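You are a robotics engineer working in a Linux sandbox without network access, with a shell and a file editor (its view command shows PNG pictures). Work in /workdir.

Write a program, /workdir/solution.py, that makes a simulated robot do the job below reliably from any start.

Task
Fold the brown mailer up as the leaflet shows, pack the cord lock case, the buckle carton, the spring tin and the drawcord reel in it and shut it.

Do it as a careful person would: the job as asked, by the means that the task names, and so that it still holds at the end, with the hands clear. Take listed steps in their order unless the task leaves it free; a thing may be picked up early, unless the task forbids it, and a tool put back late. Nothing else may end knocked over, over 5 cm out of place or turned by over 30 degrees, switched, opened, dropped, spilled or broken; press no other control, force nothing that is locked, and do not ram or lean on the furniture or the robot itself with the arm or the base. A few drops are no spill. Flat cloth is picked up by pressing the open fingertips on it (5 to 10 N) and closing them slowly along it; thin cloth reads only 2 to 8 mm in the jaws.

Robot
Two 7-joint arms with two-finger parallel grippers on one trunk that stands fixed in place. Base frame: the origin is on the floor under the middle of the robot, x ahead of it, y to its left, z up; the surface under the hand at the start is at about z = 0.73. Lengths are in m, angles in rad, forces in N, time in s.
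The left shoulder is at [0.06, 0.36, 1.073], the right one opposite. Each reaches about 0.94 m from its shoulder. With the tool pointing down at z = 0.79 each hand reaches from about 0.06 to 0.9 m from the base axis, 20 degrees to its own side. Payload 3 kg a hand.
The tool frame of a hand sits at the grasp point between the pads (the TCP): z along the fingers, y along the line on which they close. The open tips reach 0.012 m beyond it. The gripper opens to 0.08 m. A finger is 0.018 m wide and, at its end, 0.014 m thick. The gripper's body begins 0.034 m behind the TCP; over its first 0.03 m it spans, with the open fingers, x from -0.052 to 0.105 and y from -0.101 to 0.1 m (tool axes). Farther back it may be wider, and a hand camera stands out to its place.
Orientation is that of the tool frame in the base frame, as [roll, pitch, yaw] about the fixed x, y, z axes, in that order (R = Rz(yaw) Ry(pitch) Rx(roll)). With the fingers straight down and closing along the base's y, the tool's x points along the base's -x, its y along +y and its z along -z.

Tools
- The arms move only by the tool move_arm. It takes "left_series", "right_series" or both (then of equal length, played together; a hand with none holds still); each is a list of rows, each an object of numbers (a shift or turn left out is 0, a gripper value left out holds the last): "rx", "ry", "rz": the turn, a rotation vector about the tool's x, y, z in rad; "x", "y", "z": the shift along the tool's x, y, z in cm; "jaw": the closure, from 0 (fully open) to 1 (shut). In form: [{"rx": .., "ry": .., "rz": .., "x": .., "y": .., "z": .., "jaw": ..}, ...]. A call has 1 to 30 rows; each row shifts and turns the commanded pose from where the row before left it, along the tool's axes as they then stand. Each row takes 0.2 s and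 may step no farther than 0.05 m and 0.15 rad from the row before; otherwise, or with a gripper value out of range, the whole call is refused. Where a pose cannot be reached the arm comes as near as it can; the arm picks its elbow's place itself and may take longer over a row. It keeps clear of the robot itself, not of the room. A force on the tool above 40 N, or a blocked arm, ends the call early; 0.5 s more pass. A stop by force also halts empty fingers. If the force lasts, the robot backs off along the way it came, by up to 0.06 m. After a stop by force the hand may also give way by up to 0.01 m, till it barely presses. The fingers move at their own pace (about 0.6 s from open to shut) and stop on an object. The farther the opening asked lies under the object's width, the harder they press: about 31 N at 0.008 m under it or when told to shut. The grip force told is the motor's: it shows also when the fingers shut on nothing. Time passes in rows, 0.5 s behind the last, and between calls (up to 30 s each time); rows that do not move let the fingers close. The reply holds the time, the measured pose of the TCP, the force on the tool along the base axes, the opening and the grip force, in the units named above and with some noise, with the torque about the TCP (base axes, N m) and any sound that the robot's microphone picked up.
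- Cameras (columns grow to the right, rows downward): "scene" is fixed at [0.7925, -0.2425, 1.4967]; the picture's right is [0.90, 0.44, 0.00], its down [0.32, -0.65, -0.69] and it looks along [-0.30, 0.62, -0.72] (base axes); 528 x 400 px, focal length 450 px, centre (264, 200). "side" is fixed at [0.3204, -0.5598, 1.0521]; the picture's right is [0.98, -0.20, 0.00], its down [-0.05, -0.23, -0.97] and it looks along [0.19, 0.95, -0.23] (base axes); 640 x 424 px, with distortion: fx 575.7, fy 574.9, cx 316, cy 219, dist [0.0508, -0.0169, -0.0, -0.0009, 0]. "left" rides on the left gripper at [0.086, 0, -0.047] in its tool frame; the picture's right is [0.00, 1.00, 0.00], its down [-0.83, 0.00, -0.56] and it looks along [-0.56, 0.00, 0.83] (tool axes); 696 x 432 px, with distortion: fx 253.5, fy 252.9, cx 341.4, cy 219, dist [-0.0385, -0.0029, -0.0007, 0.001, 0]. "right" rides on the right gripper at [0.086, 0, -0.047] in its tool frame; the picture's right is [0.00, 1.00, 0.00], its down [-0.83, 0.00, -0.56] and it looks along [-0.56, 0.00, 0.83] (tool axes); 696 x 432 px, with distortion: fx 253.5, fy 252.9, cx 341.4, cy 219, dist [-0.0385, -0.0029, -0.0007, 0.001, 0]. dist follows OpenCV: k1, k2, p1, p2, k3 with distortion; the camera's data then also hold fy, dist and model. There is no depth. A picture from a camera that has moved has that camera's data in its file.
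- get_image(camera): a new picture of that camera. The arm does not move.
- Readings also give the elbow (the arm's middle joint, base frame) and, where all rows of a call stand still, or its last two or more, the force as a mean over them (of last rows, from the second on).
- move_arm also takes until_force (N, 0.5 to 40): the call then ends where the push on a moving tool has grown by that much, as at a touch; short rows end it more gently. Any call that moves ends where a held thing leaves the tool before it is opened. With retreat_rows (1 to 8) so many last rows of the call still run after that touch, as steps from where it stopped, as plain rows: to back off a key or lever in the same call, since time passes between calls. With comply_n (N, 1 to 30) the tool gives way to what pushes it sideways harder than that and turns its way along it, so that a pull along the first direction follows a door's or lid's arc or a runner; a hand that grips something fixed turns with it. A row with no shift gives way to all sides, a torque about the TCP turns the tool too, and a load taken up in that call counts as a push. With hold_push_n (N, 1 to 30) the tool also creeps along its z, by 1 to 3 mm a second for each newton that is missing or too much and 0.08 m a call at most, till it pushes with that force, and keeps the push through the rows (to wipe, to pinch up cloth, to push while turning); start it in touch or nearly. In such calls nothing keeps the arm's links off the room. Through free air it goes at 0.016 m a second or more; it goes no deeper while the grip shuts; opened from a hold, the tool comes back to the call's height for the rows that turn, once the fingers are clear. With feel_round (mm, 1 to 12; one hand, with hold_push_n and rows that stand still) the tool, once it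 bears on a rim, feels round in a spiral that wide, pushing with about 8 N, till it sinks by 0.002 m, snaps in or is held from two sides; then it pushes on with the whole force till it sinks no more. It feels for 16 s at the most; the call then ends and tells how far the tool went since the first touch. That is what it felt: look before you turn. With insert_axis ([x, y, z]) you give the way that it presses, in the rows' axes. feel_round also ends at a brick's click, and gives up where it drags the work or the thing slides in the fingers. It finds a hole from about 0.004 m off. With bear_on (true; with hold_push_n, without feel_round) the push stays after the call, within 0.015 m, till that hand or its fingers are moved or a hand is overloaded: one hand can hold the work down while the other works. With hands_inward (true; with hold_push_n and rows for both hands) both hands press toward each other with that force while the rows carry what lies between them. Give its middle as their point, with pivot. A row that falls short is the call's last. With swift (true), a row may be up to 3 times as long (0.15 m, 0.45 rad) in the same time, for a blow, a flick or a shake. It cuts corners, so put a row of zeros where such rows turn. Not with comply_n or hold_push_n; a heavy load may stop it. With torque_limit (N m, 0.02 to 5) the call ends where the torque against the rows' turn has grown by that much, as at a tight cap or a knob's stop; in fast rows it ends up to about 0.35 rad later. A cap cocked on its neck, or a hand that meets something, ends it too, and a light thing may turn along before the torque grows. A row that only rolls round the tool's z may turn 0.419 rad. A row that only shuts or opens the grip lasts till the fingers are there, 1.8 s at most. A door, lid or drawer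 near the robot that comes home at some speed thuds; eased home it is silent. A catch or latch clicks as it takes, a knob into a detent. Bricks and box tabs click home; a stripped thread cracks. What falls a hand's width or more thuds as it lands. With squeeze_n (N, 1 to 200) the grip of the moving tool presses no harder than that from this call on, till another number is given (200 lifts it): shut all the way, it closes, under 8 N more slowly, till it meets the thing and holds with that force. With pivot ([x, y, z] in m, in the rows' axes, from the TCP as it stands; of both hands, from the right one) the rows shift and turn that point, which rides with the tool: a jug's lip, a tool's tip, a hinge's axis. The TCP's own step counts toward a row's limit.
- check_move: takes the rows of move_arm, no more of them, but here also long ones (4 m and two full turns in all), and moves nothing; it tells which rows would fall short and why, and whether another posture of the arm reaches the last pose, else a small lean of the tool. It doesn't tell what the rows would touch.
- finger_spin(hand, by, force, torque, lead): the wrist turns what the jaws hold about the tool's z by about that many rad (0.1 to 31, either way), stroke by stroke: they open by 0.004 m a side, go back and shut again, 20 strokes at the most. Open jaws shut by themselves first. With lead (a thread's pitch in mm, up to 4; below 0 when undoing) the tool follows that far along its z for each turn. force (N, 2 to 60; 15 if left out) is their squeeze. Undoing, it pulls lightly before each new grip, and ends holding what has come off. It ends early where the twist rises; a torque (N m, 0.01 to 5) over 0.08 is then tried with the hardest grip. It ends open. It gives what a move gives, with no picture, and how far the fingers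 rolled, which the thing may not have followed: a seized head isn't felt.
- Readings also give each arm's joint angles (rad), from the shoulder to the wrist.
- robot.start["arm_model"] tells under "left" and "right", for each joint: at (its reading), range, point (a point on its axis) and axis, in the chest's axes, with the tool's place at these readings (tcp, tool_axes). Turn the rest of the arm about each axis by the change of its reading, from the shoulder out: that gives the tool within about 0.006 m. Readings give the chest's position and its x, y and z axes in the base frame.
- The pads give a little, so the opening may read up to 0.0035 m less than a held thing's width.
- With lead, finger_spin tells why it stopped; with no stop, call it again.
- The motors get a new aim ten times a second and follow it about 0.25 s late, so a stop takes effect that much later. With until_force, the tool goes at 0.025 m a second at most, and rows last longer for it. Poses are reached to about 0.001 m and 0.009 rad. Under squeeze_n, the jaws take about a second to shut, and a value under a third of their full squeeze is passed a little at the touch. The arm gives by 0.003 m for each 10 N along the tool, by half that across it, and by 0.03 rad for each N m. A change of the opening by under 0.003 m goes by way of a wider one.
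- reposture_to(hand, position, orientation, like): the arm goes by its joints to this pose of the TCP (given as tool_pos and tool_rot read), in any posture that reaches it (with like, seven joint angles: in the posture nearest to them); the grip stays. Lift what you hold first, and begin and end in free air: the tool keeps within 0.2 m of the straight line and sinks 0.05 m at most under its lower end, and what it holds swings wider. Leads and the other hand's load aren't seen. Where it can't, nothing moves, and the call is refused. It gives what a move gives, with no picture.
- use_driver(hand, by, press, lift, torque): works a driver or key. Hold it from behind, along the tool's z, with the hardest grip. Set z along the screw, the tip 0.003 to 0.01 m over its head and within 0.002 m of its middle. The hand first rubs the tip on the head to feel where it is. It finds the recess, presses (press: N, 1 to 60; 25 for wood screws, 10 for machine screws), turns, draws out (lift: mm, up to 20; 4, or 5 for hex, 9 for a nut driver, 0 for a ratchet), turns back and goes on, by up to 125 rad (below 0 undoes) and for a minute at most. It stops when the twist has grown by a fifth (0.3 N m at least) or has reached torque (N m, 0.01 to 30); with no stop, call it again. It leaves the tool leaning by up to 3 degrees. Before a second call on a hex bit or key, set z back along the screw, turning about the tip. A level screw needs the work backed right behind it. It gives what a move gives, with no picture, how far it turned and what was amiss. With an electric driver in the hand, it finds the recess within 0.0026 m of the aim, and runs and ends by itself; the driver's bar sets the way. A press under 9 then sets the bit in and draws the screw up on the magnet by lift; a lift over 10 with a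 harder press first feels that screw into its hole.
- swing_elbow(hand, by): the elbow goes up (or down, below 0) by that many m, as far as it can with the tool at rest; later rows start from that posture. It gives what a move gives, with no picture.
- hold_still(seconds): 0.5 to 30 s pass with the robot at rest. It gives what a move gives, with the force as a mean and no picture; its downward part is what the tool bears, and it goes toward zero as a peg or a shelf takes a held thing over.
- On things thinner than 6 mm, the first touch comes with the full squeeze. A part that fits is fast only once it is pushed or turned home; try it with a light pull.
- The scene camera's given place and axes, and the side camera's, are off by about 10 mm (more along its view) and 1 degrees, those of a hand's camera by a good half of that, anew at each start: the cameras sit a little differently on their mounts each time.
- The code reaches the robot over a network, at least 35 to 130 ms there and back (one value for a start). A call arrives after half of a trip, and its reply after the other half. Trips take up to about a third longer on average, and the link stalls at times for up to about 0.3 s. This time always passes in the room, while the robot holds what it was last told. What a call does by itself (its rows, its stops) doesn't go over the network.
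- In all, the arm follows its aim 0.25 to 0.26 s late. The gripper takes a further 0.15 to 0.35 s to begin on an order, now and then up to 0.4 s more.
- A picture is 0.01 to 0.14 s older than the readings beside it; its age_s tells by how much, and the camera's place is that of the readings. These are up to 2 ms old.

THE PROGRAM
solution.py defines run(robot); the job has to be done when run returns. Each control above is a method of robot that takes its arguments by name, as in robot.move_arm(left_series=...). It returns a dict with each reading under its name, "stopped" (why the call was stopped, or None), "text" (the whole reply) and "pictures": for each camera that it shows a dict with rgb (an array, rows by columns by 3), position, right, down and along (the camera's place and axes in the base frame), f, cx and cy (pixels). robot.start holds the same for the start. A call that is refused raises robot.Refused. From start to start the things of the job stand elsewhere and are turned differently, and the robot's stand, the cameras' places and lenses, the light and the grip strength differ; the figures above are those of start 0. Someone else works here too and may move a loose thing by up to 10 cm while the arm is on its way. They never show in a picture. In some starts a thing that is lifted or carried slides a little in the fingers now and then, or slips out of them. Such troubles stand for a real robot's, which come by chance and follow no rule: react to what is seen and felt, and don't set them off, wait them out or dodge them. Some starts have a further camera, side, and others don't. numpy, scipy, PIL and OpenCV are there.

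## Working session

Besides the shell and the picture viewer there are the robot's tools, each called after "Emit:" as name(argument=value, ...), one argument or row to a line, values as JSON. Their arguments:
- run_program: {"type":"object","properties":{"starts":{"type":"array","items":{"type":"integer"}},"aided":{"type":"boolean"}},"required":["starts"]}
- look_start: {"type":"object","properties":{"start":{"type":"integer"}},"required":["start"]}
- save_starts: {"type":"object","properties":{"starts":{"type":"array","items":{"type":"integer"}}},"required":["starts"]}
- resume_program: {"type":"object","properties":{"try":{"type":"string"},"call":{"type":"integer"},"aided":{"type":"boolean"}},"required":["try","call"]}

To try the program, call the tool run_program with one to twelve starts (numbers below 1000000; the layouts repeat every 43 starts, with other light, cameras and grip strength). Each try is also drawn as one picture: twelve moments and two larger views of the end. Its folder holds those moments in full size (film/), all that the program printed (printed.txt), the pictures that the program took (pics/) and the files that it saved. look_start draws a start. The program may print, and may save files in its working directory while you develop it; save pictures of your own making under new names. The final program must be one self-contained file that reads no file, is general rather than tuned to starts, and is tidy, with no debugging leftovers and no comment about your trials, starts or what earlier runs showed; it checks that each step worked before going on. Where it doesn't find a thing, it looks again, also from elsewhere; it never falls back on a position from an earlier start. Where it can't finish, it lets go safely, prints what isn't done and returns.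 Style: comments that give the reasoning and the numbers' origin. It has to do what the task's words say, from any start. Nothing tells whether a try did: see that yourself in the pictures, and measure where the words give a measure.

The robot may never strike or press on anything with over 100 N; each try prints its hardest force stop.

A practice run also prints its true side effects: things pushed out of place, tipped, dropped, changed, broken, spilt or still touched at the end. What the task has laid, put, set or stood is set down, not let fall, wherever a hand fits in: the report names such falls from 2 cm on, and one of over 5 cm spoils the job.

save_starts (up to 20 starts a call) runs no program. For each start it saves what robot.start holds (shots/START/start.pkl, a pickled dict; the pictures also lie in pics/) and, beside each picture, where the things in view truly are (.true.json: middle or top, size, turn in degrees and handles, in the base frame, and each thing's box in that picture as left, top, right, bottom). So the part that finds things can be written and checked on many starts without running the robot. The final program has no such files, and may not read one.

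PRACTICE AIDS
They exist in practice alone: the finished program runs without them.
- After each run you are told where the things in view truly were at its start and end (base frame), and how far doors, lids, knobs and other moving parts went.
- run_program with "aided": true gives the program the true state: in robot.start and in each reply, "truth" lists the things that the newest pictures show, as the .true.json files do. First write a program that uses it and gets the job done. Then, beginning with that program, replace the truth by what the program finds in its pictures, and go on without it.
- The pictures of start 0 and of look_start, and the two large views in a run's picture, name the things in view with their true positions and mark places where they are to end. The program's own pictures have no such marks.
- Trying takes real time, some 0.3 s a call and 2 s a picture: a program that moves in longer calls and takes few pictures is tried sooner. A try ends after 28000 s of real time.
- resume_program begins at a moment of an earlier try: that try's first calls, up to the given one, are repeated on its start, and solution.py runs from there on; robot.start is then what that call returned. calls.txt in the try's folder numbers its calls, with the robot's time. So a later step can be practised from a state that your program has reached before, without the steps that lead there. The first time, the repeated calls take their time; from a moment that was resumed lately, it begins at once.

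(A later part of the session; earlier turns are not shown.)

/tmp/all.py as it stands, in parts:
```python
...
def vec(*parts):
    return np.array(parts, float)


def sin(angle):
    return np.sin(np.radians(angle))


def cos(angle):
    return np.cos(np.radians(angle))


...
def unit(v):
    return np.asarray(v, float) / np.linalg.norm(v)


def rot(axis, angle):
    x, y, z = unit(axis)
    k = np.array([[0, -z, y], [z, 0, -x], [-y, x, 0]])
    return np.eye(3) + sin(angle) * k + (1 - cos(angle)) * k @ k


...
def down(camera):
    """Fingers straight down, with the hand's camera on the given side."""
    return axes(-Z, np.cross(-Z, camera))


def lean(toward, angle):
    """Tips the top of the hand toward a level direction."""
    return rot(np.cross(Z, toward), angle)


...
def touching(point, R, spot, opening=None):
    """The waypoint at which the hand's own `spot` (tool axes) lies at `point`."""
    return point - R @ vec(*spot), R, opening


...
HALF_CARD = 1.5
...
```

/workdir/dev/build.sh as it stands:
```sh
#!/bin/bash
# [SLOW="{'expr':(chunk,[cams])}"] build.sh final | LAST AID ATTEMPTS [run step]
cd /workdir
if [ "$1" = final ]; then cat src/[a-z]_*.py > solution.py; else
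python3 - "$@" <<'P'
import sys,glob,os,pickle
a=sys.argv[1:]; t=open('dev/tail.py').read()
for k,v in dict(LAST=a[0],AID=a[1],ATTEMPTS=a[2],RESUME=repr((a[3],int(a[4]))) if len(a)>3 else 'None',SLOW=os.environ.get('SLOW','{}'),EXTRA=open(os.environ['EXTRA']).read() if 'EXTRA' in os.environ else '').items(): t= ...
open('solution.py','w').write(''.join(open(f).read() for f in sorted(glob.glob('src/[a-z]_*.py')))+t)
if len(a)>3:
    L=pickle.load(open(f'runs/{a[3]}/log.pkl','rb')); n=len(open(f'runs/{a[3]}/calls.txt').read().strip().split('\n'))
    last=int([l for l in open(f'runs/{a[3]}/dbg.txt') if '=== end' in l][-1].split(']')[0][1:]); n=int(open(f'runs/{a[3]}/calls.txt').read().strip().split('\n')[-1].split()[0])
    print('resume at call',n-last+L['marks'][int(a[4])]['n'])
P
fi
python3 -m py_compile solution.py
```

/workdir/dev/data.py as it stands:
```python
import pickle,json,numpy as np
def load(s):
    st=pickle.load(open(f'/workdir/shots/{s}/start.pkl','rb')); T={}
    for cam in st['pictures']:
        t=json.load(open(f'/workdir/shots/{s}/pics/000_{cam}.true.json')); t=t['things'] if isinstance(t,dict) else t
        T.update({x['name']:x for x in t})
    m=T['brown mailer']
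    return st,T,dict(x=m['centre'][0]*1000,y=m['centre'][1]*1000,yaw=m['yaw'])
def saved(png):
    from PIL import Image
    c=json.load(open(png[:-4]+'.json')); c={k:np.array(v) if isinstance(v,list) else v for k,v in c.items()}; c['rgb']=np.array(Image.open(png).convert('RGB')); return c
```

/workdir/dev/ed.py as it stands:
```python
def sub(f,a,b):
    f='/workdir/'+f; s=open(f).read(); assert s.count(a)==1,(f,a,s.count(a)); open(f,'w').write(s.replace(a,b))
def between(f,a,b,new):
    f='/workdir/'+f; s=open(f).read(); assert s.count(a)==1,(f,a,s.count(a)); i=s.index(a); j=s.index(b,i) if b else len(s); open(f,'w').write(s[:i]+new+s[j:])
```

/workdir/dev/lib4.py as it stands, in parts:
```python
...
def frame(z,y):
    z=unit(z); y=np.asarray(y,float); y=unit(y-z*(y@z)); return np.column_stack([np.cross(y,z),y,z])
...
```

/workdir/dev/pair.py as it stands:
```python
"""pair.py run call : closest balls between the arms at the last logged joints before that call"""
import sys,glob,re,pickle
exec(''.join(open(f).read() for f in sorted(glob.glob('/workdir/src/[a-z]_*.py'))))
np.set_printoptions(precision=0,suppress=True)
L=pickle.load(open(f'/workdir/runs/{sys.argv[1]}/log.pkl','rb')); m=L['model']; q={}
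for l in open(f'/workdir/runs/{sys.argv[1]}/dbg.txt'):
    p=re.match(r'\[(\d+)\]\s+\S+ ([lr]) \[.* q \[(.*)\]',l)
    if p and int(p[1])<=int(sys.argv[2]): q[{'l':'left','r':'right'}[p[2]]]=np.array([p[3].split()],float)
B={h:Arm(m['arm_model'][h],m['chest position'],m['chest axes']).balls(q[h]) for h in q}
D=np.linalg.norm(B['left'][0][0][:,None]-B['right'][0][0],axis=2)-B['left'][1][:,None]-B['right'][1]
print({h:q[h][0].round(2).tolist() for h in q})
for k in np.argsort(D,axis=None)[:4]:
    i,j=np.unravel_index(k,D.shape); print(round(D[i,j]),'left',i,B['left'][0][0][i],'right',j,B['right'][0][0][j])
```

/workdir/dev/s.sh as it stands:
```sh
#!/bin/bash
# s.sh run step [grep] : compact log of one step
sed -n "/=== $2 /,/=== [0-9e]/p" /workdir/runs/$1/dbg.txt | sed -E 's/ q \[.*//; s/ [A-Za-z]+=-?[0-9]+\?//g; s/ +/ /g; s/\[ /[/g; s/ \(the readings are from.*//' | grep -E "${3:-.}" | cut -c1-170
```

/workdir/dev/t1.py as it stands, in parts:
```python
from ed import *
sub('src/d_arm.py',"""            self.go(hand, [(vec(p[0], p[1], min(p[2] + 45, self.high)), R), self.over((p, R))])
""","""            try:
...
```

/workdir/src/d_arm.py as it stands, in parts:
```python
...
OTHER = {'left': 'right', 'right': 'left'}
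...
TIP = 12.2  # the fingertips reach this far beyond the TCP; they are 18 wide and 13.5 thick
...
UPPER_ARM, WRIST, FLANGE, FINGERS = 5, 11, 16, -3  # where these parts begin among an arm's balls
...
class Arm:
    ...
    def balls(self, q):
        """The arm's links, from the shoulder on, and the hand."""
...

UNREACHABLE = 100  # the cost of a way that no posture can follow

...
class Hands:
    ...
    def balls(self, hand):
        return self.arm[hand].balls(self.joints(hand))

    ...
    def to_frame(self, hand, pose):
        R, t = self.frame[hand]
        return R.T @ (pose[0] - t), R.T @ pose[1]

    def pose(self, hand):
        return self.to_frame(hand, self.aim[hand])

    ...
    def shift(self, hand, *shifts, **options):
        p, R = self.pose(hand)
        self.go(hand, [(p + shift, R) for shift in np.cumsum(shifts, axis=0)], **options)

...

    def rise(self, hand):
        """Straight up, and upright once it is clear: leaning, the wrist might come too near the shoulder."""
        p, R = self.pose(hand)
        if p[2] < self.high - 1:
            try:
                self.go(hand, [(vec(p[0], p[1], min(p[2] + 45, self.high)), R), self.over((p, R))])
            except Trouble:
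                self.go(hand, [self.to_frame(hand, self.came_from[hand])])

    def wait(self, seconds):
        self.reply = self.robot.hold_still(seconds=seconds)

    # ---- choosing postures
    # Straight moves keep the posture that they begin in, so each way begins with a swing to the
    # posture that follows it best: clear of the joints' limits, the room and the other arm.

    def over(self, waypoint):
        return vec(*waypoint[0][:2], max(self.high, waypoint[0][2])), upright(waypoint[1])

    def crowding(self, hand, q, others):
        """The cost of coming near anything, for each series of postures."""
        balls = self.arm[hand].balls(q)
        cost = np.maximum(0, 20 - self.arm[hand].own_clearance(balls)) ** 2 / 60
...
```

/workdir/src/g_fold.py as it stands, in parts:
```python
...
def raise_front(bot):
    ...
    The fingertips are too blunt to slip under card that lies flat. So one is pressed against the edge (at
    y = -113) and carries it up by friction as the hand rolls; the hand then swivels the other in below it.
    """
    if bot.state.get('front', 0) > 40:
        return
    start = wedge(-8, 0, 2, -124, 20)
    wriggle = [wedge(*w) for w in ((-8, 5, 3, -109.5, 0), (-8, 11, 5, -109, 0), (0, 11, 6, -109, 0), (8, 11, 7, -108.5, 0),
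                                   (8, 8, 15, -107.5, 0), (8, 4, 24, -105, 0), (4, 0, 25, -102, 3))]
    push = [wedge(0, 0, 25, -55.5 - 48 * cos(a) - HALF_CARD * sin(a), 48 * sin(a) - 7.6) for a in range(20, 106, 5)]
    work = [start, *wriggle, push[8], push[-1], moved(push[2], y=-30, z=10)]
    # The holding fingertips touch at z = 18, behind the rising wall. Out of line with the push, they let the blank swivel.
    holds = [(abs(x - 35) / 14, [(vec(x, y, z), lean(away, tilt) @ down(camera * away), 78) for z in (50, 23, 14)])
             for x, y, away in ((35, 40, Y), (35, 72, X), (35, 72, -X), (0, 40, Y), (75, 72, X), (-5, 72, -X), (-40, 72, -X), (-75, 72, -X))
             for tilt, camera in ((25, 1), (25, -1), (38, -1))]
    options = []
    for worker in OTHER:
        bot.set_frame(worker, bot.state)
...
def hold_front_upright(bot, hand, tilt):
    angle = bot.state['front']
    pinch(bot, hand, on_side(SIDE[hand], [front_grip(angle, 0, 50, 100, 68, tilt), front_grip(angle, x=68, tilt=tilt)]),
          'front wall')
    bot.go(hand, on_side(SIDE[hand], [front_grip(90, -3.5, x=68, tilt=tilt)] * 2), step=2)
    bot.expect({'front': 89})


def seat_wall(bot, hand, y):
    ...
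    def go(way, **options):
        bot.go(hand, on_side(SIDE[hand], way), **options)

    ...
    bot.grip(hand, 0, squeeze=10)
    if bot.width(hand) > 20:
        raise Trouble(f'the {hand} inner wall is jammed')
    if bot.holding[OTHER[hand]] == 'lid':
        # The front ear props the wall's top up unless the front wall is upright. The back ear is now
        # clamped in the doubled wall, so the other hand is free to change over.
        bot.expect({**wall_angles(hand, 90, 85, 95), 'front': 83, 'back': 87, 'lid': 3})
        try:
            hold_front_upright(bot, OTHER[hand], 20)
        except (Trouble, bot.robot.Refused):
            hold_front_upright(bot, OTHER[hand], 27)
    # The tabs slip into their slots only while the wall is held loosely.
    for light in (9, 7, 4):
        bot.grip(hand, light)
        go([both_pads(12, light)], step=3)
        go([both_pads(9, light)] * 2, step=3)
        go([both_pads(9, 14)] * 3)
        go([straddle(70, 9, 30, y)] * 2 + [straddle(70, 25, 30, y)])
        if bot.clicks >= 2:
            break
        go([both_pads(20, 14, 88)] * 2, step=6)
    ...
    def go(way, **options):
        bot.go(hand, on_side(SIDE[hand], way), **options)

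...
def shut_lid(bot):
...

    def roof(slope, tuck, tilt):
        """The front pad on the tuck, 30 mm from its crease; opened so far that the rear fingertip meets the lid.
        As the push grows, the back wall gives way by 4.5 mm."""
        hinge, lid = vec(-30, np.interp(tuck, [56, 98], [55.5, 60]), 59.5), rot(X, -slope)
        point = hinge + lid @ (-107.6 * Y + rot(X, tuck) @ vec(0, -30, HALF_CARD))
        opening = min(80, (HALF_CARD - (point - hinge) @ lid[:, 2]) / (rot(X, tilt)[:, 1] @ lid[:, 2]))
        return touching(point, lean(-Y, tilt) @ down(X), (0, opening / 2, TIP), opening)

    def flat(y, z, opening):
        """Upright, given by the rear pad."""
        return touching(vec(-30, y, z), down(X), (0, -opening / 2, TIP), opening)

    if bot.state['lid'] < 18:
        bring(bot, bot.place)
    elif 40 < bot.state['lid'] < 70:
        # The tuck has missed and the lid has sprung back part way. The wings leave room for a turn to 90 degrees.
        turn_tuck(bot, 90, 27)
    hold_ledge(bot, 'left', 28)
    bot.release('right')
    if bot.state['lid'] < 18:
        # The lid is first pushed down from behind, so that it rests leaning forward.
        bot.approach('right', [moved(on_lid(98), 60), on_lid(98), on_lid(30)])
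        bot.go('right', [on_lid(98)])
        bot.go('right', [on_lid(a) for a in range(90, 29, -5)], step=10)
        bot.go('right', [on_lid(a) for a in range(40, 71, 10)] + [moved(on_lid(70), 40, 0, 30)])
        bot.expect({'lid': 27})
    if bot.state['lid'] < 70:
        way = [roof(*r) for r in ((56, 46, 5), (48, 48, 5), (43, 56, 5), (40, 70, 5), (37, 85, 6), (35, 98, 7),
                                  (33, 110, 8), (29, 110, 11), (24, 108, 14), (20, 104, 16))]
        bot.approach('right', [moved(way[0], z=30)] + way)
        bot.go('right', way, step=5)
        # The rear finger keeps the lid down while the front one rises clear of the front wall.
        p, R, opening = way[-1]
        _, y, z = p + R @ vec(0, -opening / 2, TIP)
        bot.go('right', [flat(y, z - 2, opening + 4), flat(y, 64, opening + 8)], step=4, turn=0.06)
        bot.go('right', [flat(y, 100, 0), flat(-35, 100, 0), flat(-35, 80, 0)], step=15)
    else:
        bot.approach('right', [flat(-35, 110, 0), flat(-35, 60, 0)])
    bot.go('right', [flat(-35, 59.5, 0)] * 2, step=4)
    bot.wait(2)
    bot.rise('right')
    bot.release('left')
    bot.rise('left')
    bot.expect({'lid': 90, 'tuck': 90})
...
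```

```bash
cd /workdir/dev; python3 - <<'E'
from ed import *
between('src/g_fold.py','    def roof(slope','    if bot.state[\'lid\'] < 18:\n        bring','''    def roof(slope, tuck, tilt):
        """The front pad on the tuck, 38 mm from its crease; opened so far that the rear fingertip meets the lid.
        It works toward the held side, or the mailer would swivel. As the push grows, the back wall gives by 4.5 mm."""
        hinge, lid = vec(-25, np.interp(tuck, [56, 98], [55.5, 60]), 59.5), rot(X, -slope)
        point = hinge + lid @ (-107.6 * Y + rot(X, tuck) @ vec(0, -38, HALF_CARD))
        opening = min(80, (HALF_CARD - (point - hinge) @ lid[:, 2]) / (rot(X, tilt)[:, 1] @ lid[:, 2]))
        return touching(point, lean(-Y, tilt) @ down(X), (0, opening / 2, TIP), opening)

    def flat(y, z, opening):
        """Upright, given by the rear pad."""
        return touching(vec(-25, y, z), down(X), (0, -opening / 2, TIP), opening)

''')
sub('src/g_fold.py','(29, 110, 11), (24, 108, 14), (20, 104, 16))]','(29, 110, 11), (25, 108, 14), (22, 105, 16))]')
sub('src/g_fold.py','''[flat(y, 100, 0), flat(-35, 100, 0), flat(-35, 80, 0)], step=15)''','''[flat(y, 90, opening + 8), flat(y, 100, 0), flat(-35, 100, 0), flat(-35, 80, 0)], step=15)''')
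between('src/d_arm.py','    def rise(self','    def wait(','''    def rise(self, hand):
        """Straight up, and upright once it is clear: leaning, the wrist might come too near the shoulder."""
        p, R = self.pose(hand)
        if p[2] < self.high - 1:
            way = [(vec(p[0], p[1], min(p[2] + 45, self.high)), R), self.over((p, R))]
            try:
                self.go(hand, way)
            except Trouble:
                self.go(hand, way[1:] if self.give_way(OTHER[hand]) else [self.to_frame(hand, self.came_from[hand])])

    def give_way(self, hand):
        """If the hand is aloft and near the other arm, it moves off by 100 mm; tells whether it did."""
        (ours, radii), (theirs, sizes) = self.balls(hand), self.balls(OTHER[hand])
        apart = ours[0, WRIST:, None] - theirs[0]
        gaps = np.linalg.norm(apart, axis=2) - radii[WRIST:, None] - sizes
        if gaps.min() > 60 or self.pose(hand)[0][2] < self.high - 20:
            return False
        away = unit(apart.reshape(-1, 3)[gaps.argmin()] * vec(1, 1, 0))
        self.shift(hand, self.frame[hand][0].T @ (100 * away))
        return True

''')
E
grep -n "roof\|flat(" ../src/g_fold.py | head -3; python3 mock2.py -v 5 2>&1 | tail -4; python3 pair.py 060_start27 52;  python3 pair.py 060_start27 57; cd ..; dev/s.sh 060_start23 7 | tail -32
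```

```text
630:    """The right hand's open jaws stand like a roof over the lid's front edge: the rear finger presses the lid
636:    def roof(slope, tuck, tilt):
644:    def flat(y, z, opening):
14 bending the left wing sim 17 cpu 0.6 cost 0.4 gap 155 room 54 slack 0.44 jump 0.16
15 bending the right wing sim 29 cpu 1.4 cost 0.2 gap 155 room 72 slack 0.50 jump 0.28
16 shutting the lid sim 48 cpu 3.0 cost 0.7 gap 29 room 64 slack 0.48 jump 0.24
5 X379/490 Y134 sim 640 cpu 51 [sd] ('left', 6, array([35., 40.]), 35)  1:c11 3:c16 5:c14j0.6 6:RING(-3, 10, 'fold_back_ear') 7:c62s0.00RING(-2, 10, 'fold_right_flap') 9:c11 13:RING(6, 15, 'hold_ledge') 14:RING(6, 15, 'bend_wing') 15:RING(6, 15, 'hold_ledge')
{'left': [-0.45, 1.07, 0.87, 1.88, -0.34, 0.94, -2.04], 'right': [1.07, 0.73, 0.02, 1.72, -0.48, 0.97, -0.72]}
43 left 17 [532. 178. 811.] right 16 [449. 224. 845.]
45 left 16 [520. 170. 792.] right 36 [431. 191. 806.]
49 left 17 [532. 178. 811.] right 36 [431. 191. 806.]
51 left 16 [520. 170. 792.] right 16 [449. 224. 845.]
{'left': [-0.55, 0.44, 1.04, 2.14, -0.52, 0.83, -1.76], 'right': [1.73, 0.63, -0.75, 1.79, 0.24, 0.99, -1.22]}
-11 left 13 [ 413.  192. 1204.] right 34 [ 355.  229. 1156.]
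2 left 13 [ 413.  192. 1204.] right 33 [ 359.  222. 1122.]
7 left 11 [ 464.  139. 1137.] right 11 [ 349.  119. 1133.]
20 left 13 [ 413.  192. 1204.] right 11 [ 349.  119. 1133.]
[186] fold_right_flap:1795 r [72 -22 47] e [-0.2 -0.4 1.5] F [-2.5 0.2 1.5] w 50.1 | rfe=90 rO=90 F=85 rP=96 rI=26 rbe=90 L=6 M(-0,-0,1) y1 t0
[187] seat_wall:1730 r [87 -22 34] e [-0.8 -1.3 2. ] F [-4.7 0.4 0.8] w 21.2 | rfe=89 rO=89 F=85 rP=94 rI=68 rbe=89 L=5 M(1,-1,2) y1 t0
[188] seat_wall:1731 r [88 -22 32] e [-0.4 -0.7 4.5] F [-2. -3.2 8.5] w 18.7 | rfe=89 rO=89 F=84 rP=86 rI=80 rbe=89 L=6 M(1,-0,1) y1 t0
[189] seat_wall:1734 r [88 -22 32] e [-0.5 -0.7 4.5] F [-1.2 -1.9 8.4] w 18.8 | rfe=89 rO=89 F=83 rP=85 rI=80 rbe=89 L=6 M(1,-0,1) y1 t0
[190] release:973 l [-116 51 210] e [-2.5 -1.3 -0.2] F [-0.3 0.5 0.1] w 50.1 | rfe=89 rO=89 F=83 rP=85 rI=80 rbe=89 B=83 M(1,-1,1) y1 t0
[191] swing:839 l [-116 52 301] e [-0.1 -0. 0.3] F [0.2 0.3 0.5] w 50.1 | rfe=89 rO=89 F=83 rP=85 rI=81 rbe=89 B=83 L=5 M(1,-0,1) y1 t0
[192] swing l cost 10.2 [-0.5 -0.7 1. 2.5 0.6 1.1 -1.5] 
[193] LOOK l 0.99 err(-0.2,-0.0) 0.5 rbe73(-16) rfe73(-16) rI95(+13)
[194] approach:957 l [-68 -68 101] e [-1.8 0.1 1.2] F [0.8 -0.1 -0.5] w 50.1 | rfe=89 rO=89 F=83 rP=83 rI=84 rbe=89 B=83 lfe=74 lO=32 M(1,0,1) y-0 t0
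[195] STOP stopped in row 4 (left hand): the arm was blocked (arm near the other arm); the commanded pose is now the measured one
[195] pinch:1386 l [-69 -63 81] e [0. 0. 0.] F [-0.5 -0.1 0.5] w 50.1 | rfe=89 rO=89 F=83 rP=81 rI=87 rbe=89 lfe=74 lO=33 lbe=75 M(1,2,2) y-0 t0
[196] release:973 l [-90 -70 152] e [-1.2 -1.1 -1.6] F [-0.1 -0.5 -0.5] w 63.8 | rfe=89 rO=89 F=83 rP=79 rI=89 rbe=89 B=83 lfe=74 M(0,1,2) y-1 t0
[197] swing:839 l [-90 -70 300] e [-1.5 -3.6 1.5] F [0.3 -0.4 -0.6] w 63.8 | rfe=89 rO=89 F=83 rP=78 rI=91 rbe=89 B=83 lfe=74 L=5 M(0,1,2) y-1 t0
[198] swing l cost 4.0 [-0.6 -0.8 1.1 2.5 0.8 1.2 -1.6] 
[199] LOOK l 0.99 err(-0.6,0.1) 0.7 rbe73(-16) rfe73(-16) rP85(+11) rI95(-3)
[200] approach:957 l [-68 -66 101] e [-0.5 2.3 -2.5] F [0.3 -0.1 -0.1] w 50.0 | rfe=89 rO=89 F=82 rP=71 rI=103 rbe=89 lfe=74 lO=35 M(1,-0,2) y-1 t0
[201] pinch:1386 l [-68 -61 51] e [0.8 0.1 -0. ] F [-0.2 -0.3 -0.2] w 50.0 | rfe=89 rO=90 F=82 rP=70 rI=104 rbe=89 lfe=72 lO=31 lbe=75 M(1,-0,2) y-1 t0
[202] pinch:1387 l [-68 -61 51] e [0.5 -0. 0.1] F [-3.1 -1.4 1. ] w 3.0 | rfe=90 rO=90 F=83 rP=70 rI=109 rbe=90 lfe=72 lO=30 lbe=75 M(-0,-0,2) y-1 t0
[203] hold_front_upright:1717 l [-68 -55 48] e [0.2 0.1 3.4] F [-1.9 -3.4 13.1] w 3.0 | rfe=90 rO=90 F=89 rP=70 rI=110 rbe=90 lfe=70 lO=10 lbe=75 M(-0,-0,2) y-1 t0
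[204] seat_wall:1747 r [89 -21 36] e [-0.6 -0.4 0.3] F [-0.5 0.4 -0.1] w 24.4 | rfe=89 rO=89 F=89 rP=70 rI=97 rbe=89 lfe=70 lO=10 lbe=75 M(-1,2,2) y1 t0
[205] seat_wall:1748 r [90 -22 24] e [-0.9 -0.5 4.1] F [-1.2 1.3 5.7] w 9.6 | rfe=90 rO=90 F=89 rP=75 rI=106 rbe=90 lfe=71 lO=10 lbe=75 M(-1,2,1) y-0 t0
[206] seat_wall:1749 r [90 -22 21] e [-0.8 -0.4 6.6] F [1.2 -1.4 13.8] w 9.0 | rfe=90 rO=90 F=89 rP=80 rI=101 rbe=90 lfe=71 lO=11 lbe=75 M(-1,2,1) y1 t0
[207] seat_wall:1750 r [90 -22 21] e [-0.7 -0.5 6.7] F [-0.2 0.2 0.3] w 14.2 | rfe=90 rO=90 F=89 rP=80 rI=99 rbe=89 lfe=71 lO=10 lbe=75 M(-1,2,1) y1 t0
[208] NOTE ['heard: click, click']
[208] seat_wall:1751 r [85 -22 37] e [1.6 -1.5 -0.7] F [-0.6 1.2 -0.6] w 30.3 | rfe=90 rO=90 F=89 rP=83 rI=96 rbe=89 lfe=71 lO=11 lbe=75 M(-2,2,1) y1 t0
[209] release:973 l [-95 -55 116] e [0.6 0. 2.4] F [0.6 0.4 -0.4] w 50.0 | rfe=90 rO=90 F=89 rP=83 rI=96 rbe=89 B=83 lfe=71 M(-1,1,1) y0 t0
[210] swing:839 l [419 178 300] e [-0.6 1.9 2.1] F [0.6 0.2 0.2] w 50.0 | rfe=90 rO=90 F=89 rP=83 rI=96 rbe=89 B=83 lfe=71 L=5 M(477,85,1) y-89 t0
[211] swing l cost 0.3 [-0.3 -0.9 0. 2.7 0. 1.3 -0.3] 
[212] release:973 r [85 -22 112] e [1.4 0.2 -0.7] F [-1.4 -0.4 -0.2] w 50.2 | rfe=90 rO=90 F=89 rP=83 rI=96 rbe=89 B=83 L=5 M(-2,2,1) y1 t0
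[213] seat_wall:1758 r [85 -22 300] e [-0.4 0.6 0.1] F [0. 0.6 0. ] w 50.2 | rfe=90 rO=90 F=89 rP=83 rI=96 rbe=89 L=5 M(-2,2,1) y1 t0
[214] LOOK r 0.97 err(0.5,1.6) 0.0 rP88(+5) rI92(-4)
[214] === 8 rolling in the left wall t=461 real 777
```

```bash
cd /workdir/dev; python3 - <<'E'
from ed import *
sub('src/g_fold.py','''            hold_front_upright(bot, OTHER[hand], 20)
        except (Trouble, bot.robot.Refused):
            hold_front_upright(bot, OTHER[hand], 27)''','''            hold_front_upright(bot, OTHER[hand], 27)
        except (Trouble, bot.robot.Refused):
            hold_front_upright(bot, OTHER[hand], 21)''')
sub('src/g_fold.py','-55.5 - 48 * cos(a) - HALF_CARD * sin(a), 48 * sin(a) - 7.6)','-55.5 - 43 * cos(a) - HALF_CARD * sin(a), 43 * sin(a) - 7.6)')
E
(LAST=7 python3 mock2.py -v 3 5 2>&1 | grep -A0 -E "hold_front|^7|^[0-9]+ X" > /tmp/a.txt &) ; LAST=7 python3 mock2.py -v 10 15 2>&1 | grep -E "hold_front|^7|^[0-9]+ X"; sleep 8; cat /tmp/a.txt; cd ..; for r in 060_start18 060_start20 060_start3 060_start8; do dev/s.sh $r 7 "swing l|STOP" | head -4; done
```

```text
7 rolling in the right wall sim 55 cpu 2.3 cost 24.9 gap 22 room 40 slack 0.07 jump 0.55
10 X389/490 Y32 sim 352 cpu 30 [] ('right', 5, array([-35.,  40.]), -35)  3:c14 5:c19 6:RING(4, 10, 'raise_flap') 7:c25RING(-2, 10, 'fold_right_flap')
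7 rolling in the right wall sim 55 cpu 1.9 cost 19.5 gap 22 room 40 slack 0.17 jump 0.45
15 X429/529 Y78 sim 384 cpu 54 [bd] ('right', 6, array([ 5., 72.]), -35)  6:RING(-3, 10, 'fold_back_ear') 7:c20RING(6, 10, 'fold_right_flap')
7 rolling in the right wall sim 55 cpu 2.6 cost 93.8 gap 22 room 118 slack 0.02 jump 0.35
3 X420/490 Y188 sim 401 cpu 45 [c] ('left', 2, array([35., 40.]), 35)  3:c14 5:c15s0.00 6:RING(-1, 10, 'fold_back_ear') 7:c94s0.02RING(-2, 10, 'fold_right_flap')
--
7 rolling in the right wall sim 55 cpu 2.7 cost 61.7 gap 22 room 64 slack 0.00 jump 0.44
5 X379/490 Y134 sim 390 cpu 37 [sd] ('left', 7, array([35., 40.]), 35)  1:c11 3:c16 5:c14j0.6 6:RING(-3, 10, 'fold_back_ear') 7:c62s0.00RING(-2, 10, 'fold_right_flap')
[190] STOP stopped in row 2 (right hand): the held thing left the tool; the commanded pose is now the measured one
[196] swing l cost 10.4 [-0.1 -0.4 0.7 2.5 0.3 1. -1.1] 
[201] STOP stopped in row 1 (left hand): the arm was blocked (arm near the other arm); the commanded pose is now the measured one
[204] swing l cost 6.9 [0.6 -0.3 0.1 2.5 0. 0.9 -1. ] 
[193] swing l cost 8.7 [0.1 -0.5 0.3 2.6 0.2 1. -1.3] 
[200] STOP stopped in row 3 (right hand): the held thing left the tool; the commanded pose is now the measured one
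[208] swing l cost 0.2 [-0.4 -0.8 0. 2.2 0. 1.7 -0.4] 
[202] swing l cost 0.2 [0.2 -0. -0.1 2.2 0. 0.9 1.7] DIFFERS [-0. -0. 0.1 2.2 0. 0.9 1.7]
[224] swing l cost 8.5 [-0.3 -0.6 0.6 2.7 0.4 1. -1.6] 
[230] STOP stopped in row 1 (right hand): the held thing left the tool; the commanded pose is now the measured one
[232] STOP stopped in row 1 (right hand): the held thing left the tool; the commanded pose is now the measured one
[171] swing l cost 1.9 [1.4 0.1 -1.2 2.1 0.2 1. 1.8] 
[193] swing l cost 9.9 [-0.5 -0.6 1. 2.5 0.6 1.1 -1.5] 
[198] STOP stopped in row 2 (left hand): the arm was blocked (arm near the other arm); the commanded pose is now the measured one
[201] swing l cost 4.6 [-0.6 -0.8 1.1 2.5 0.7 1.2 -1.6] 
```

```bash
cd /workdir/dev; (LAST=7 python3 mock2.py -v 5 2>&1 | tail -8 > /tmp/a.txt &) ; LAST=7 python3 mock2.py -v 3 2>&1 | tail -9; sleep 2; cat /tmp/a.txt; cd ..; for r in 060_start18 060_start20 060_start3 060_start8 060_start23; do dev/s.sh $r 7 "swing r" | head -1; done
```

```text
      swing tip_up_base right 14 n15 slack 0.79@ 1 3 q6 0.31 jump 0.48 own 38@3 room 283@11 gap 9@ 10 33 11 [ 1.   0.2  0.   2.2 -0.   0.7 -0.5] [ 0.6  0.6  0.3  1.8  0.1  0.9 -0.7]
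3 bending the back crease sim 87 cpu 13.7 cost 13.6 gap 34 room 59 slack 0.25 jump 0.30
4 raising the back wall sim 41 cpu 1.2 cost 3.1 gap 45 room 96 slack 0.33 jump 0.17
      swing hold_lid right 15 n16 slack 0.00@ 0 6 q6 0.80 jump 0.29 own 55@0 room 212@9 gap 254@ 0 7 8 [ 1.7  0.5 -1.1  1.8  0.5  1.1  2.1] [ 1.2  0.6 -0.6  1.8  1.5  1.   1.3]
5 folding in the left ears sim 73 cpu 4.2 cost 14.6 gap 45 room 15 slack 0.00 jump 0.50
6 folding in the right ears sim 70 cpu 3.7 cost 3.0 gap 54 room 170 slack 0.08 jump 0.40
      swing fold_right_flap right 94 n47 slack 0.00@ 29 6 q6 0.09 jump 0.44 own -48@29 room 278@6 gap 48@ 36 30 37 [ 0.3 -0.1  0.4  2.2  0.   0.9 -0.9] [ 0.9  0.5 -0.   2.2  0.7  0.3  0.8]
7 rolling in the right wall sim 55 cpu 2.8 cost 93.8 gap 22 room 118 slack 0.02 jump 0.35
3 X420/490 Y188 sim 401 cpu 42 [c] ('left', 2, array([35., 40.]), 35)  3:c14 5:c15s0.00 6:RING(-1, 10, 'fold_back_ear') 7:c94s0.02RING(-2, 10, 'fold_right_flap')
3 bending the back crease sim 54 cpu 4.7 cost 15.7 gap 29 room 29 slack 0.51 jump 0.27
4 raising the back wall sim 41 cpu 1.3 cost 3.8 gap 69 room 43 slack 0.29 jump 0.29
      swing hold_lid right 14 n17 slack 0.04@ 0 6 q6 0.80 jump 0.31 own 61@0 room 121@10 gap 257@ 16 7 8 [-1.1 -0.4  1.7  2.1  0.5  1.   2. ] [-1.7 -0.6  2.3  2.1  1.7  0.9  1. ]
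5 folding in the left ears sim 73 cpu 4.6 cost 13.7 gap 53 room 59 slack 0.04 jump 0.62
6 folding in the right ears sim 70 cpu 3.4 cost 4.6 gap 53 room 98 slack 0.23 jump 0.38
      swing fold_right_flap right 62 n47 slack 0.00@ 28 6 q6 0.00 jump 0.57 own -28@29 room 177@6 gap 48@ 36 30 37 [-1.3  0.4  2.   2.3 -0.4  1.  -0.7] [0.4 0.4 0.3 2.3 0.5 0.2 0.9]
7 rolling in the right wall sim 55 cpu 2.2 cost 61.7 gap 22 room 64 slack 0.00 jump 0.44
5 X379/490 Y134 sim 390 cpu 31 [sd] ('left', 7, array([35., 40.]), 35)  1:c11 3:c16 5:c14j0.6 6:RING(-3, 10, 'fold_back_ear') 7:c62s0.00RING(-2, 10, 'fold_right_flap')
[180] swing r cost 30.4 [-1.6 0.7 2.1 2.5 -0.7 1.1 -0.7] 
[179] swing r cost 62.0 [-1.3 0.4 2. 2.4 -0.4 1. -0.7] 
[210] swing r cost 93.9 [0.3 -0.1 0.4 2.3 0. 0.9 -0.9] 
[179] swing r cost 42.1 [-1.4 0.6 2. 2.4 -0.6 1.1 -0.6] 
[178] swing r cost 45.2 [-1.4 0.6 2. 2.4 -0.6 1.1 -0.6] 
```

```bash
cd /workdir; for r in 060_start3 060_start20 060_start23; do sed -n "/=== 7 /,/=== 8/p" runs/$r/dbg.txt | grep -E "swing r|approach:957 r|fold_right" | head -7 | sed -E 's/ F \[.*q \[/ q [/' ; done; grep -o '"right_elbow[^]]*]' runs/060_start3/calls.txt | head -2; sed -n 213p runs/060_start3/calls.txt | cut -c1-300
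```

```text
[210]    swing r cost 93.9 [ 0.3 -0.1  0.4  2.3  0.   0.9 -0.9] 
[212]     approach:957 r [222 -28  97] e [ 0.1  0.6 -1.8] q [ 0.12  0.37  0.57  2.42  1.21  0.24 -2.11]
[214]     fold_right_flap:1790 r [ 99 -67  92] e [0.1 0.  0.2] q [ 2.02  0.82 -0.95  2.25  0.65  0.32  1.93]
[215]     fold_right_flap:1791 l [-74  52 153] e [-1.6  2.8  6.7] q [-0.13  0.19  0.15  2.42  1.1   0.88  0.68]
[216]     fold_right_flap:1792 r [ 81 -31  73] e [ 0.1 -0.8  1.3] q [ 1.94  0.96 -0.93  2.1   0.79  0.38  1.82]
[217]     fold_right_flap:1794 r [ 74 -35  57] e [ 0.3 -0.6  2.6] q [ 1.65  0.79 -0.72  2.01  0.67  0.55  1.26]
[218]     fold_right_flap:1795 r [ 72 -22  47] e [ 0.5 -0.7  0.4] q [ 1.36  0.74 -0.49  1.93  0.59  0.62  0.49]
[179]    swing r cost 62.0 [-1.3  0.4  2.   2.4 -0.4  1.  -0.7] 
[181]     approach:957 r [222 -28  97] e [0.9 1.  1.4] q [-0.73  0.69  1.    2.57 -0.6   0.09 -0.85]
[183]     fold_right_flap:1790 r [ 99 -67  92] e [1.1 0.1 0.7] q [ 1.94  0.69 -0.91  2.4   0.51  0.18  1.95]
[184]     fold_right_flap:1791 l [-74  52 153] e [-0.4  2.9  5.8] q [-0.03  0.22  0.16  2.38  1.17  0.82  0.73]
[185]     fold_right_flap:1792 r [ 81 -31  73] e [ 0.5 -1.6  1.5] q [ 1.87  0.83 -0.87  2.25  0.74  0.24  1.77]
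[186]     fold_right_flap:1794 r [ 74 -35  57] e [ 0.  -0.   2.1] q [ 1.54  0.68 -0.64  2.15  0.59  0.44  1.24]
[187]     fold_right_flap:1795 r [ 72 -22  47] e [1.4 0.4 0.8] q [ 1.25  0.64 -0.41  2.07  0.51  0.53  0.46]
[178]    swing r cost 45.2 [-1.4  0.6  2.   2.4 -0.6  1.1 -0.6] 
[180]     approach:957 r [223 -28  96] e [-1.8  3.  -0.3] q [-0.98  0.83  1.07  2.58 -0.99  0.23 -0.66]
[182]     fold_right_flap:1790 r [ 99 -67  92] e [ 0.6  0.2 -0.1] q [ 1.91  0.59 -0.9   2.55  0.43  0.07  1.98]
[183]     fold_right_flap:1791 l [-74  52 153] e [-0.7  2.4  5.2] q [ 0.47  0.22 -0.23  2.38  1.31  0.83  0.73]
[184]     fold_right_flap:1792 r [ 81 -31  73] e [-0.1 -3.7  1.3] q [ 1.83  0.73 -0.83  2.39  0.72  0.12  1.72]
[185]     fold_right_flap:1794 r [ 74 -35  57] e [-0.1 -0.9  1.8] q [ 1.49  0.58 -0.61  2.3   0.54  0.34  1.22]
[186]     fold_right_flap:1795 r [ 72 -22  47] e [-0.2 -0.4  1.5] q [ 1.14  0.55 -0.34  2.21  0.43  0.45  0.46]
213 454.3 s move_arm
```

```bash
cd /workdir; sed -i 's/^UNREACHABLE = 100/UNREACHABLE = 150/' src/d_arm.py; SLOW="{'fn==\"shut_lid\" and n==10 and \"step=5\" in src':(1,['right'])}" dev/build.sh 99 0 4; rm -rf bak/src_062; cp -r src bak/src_062
```

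```text
(no output)
```

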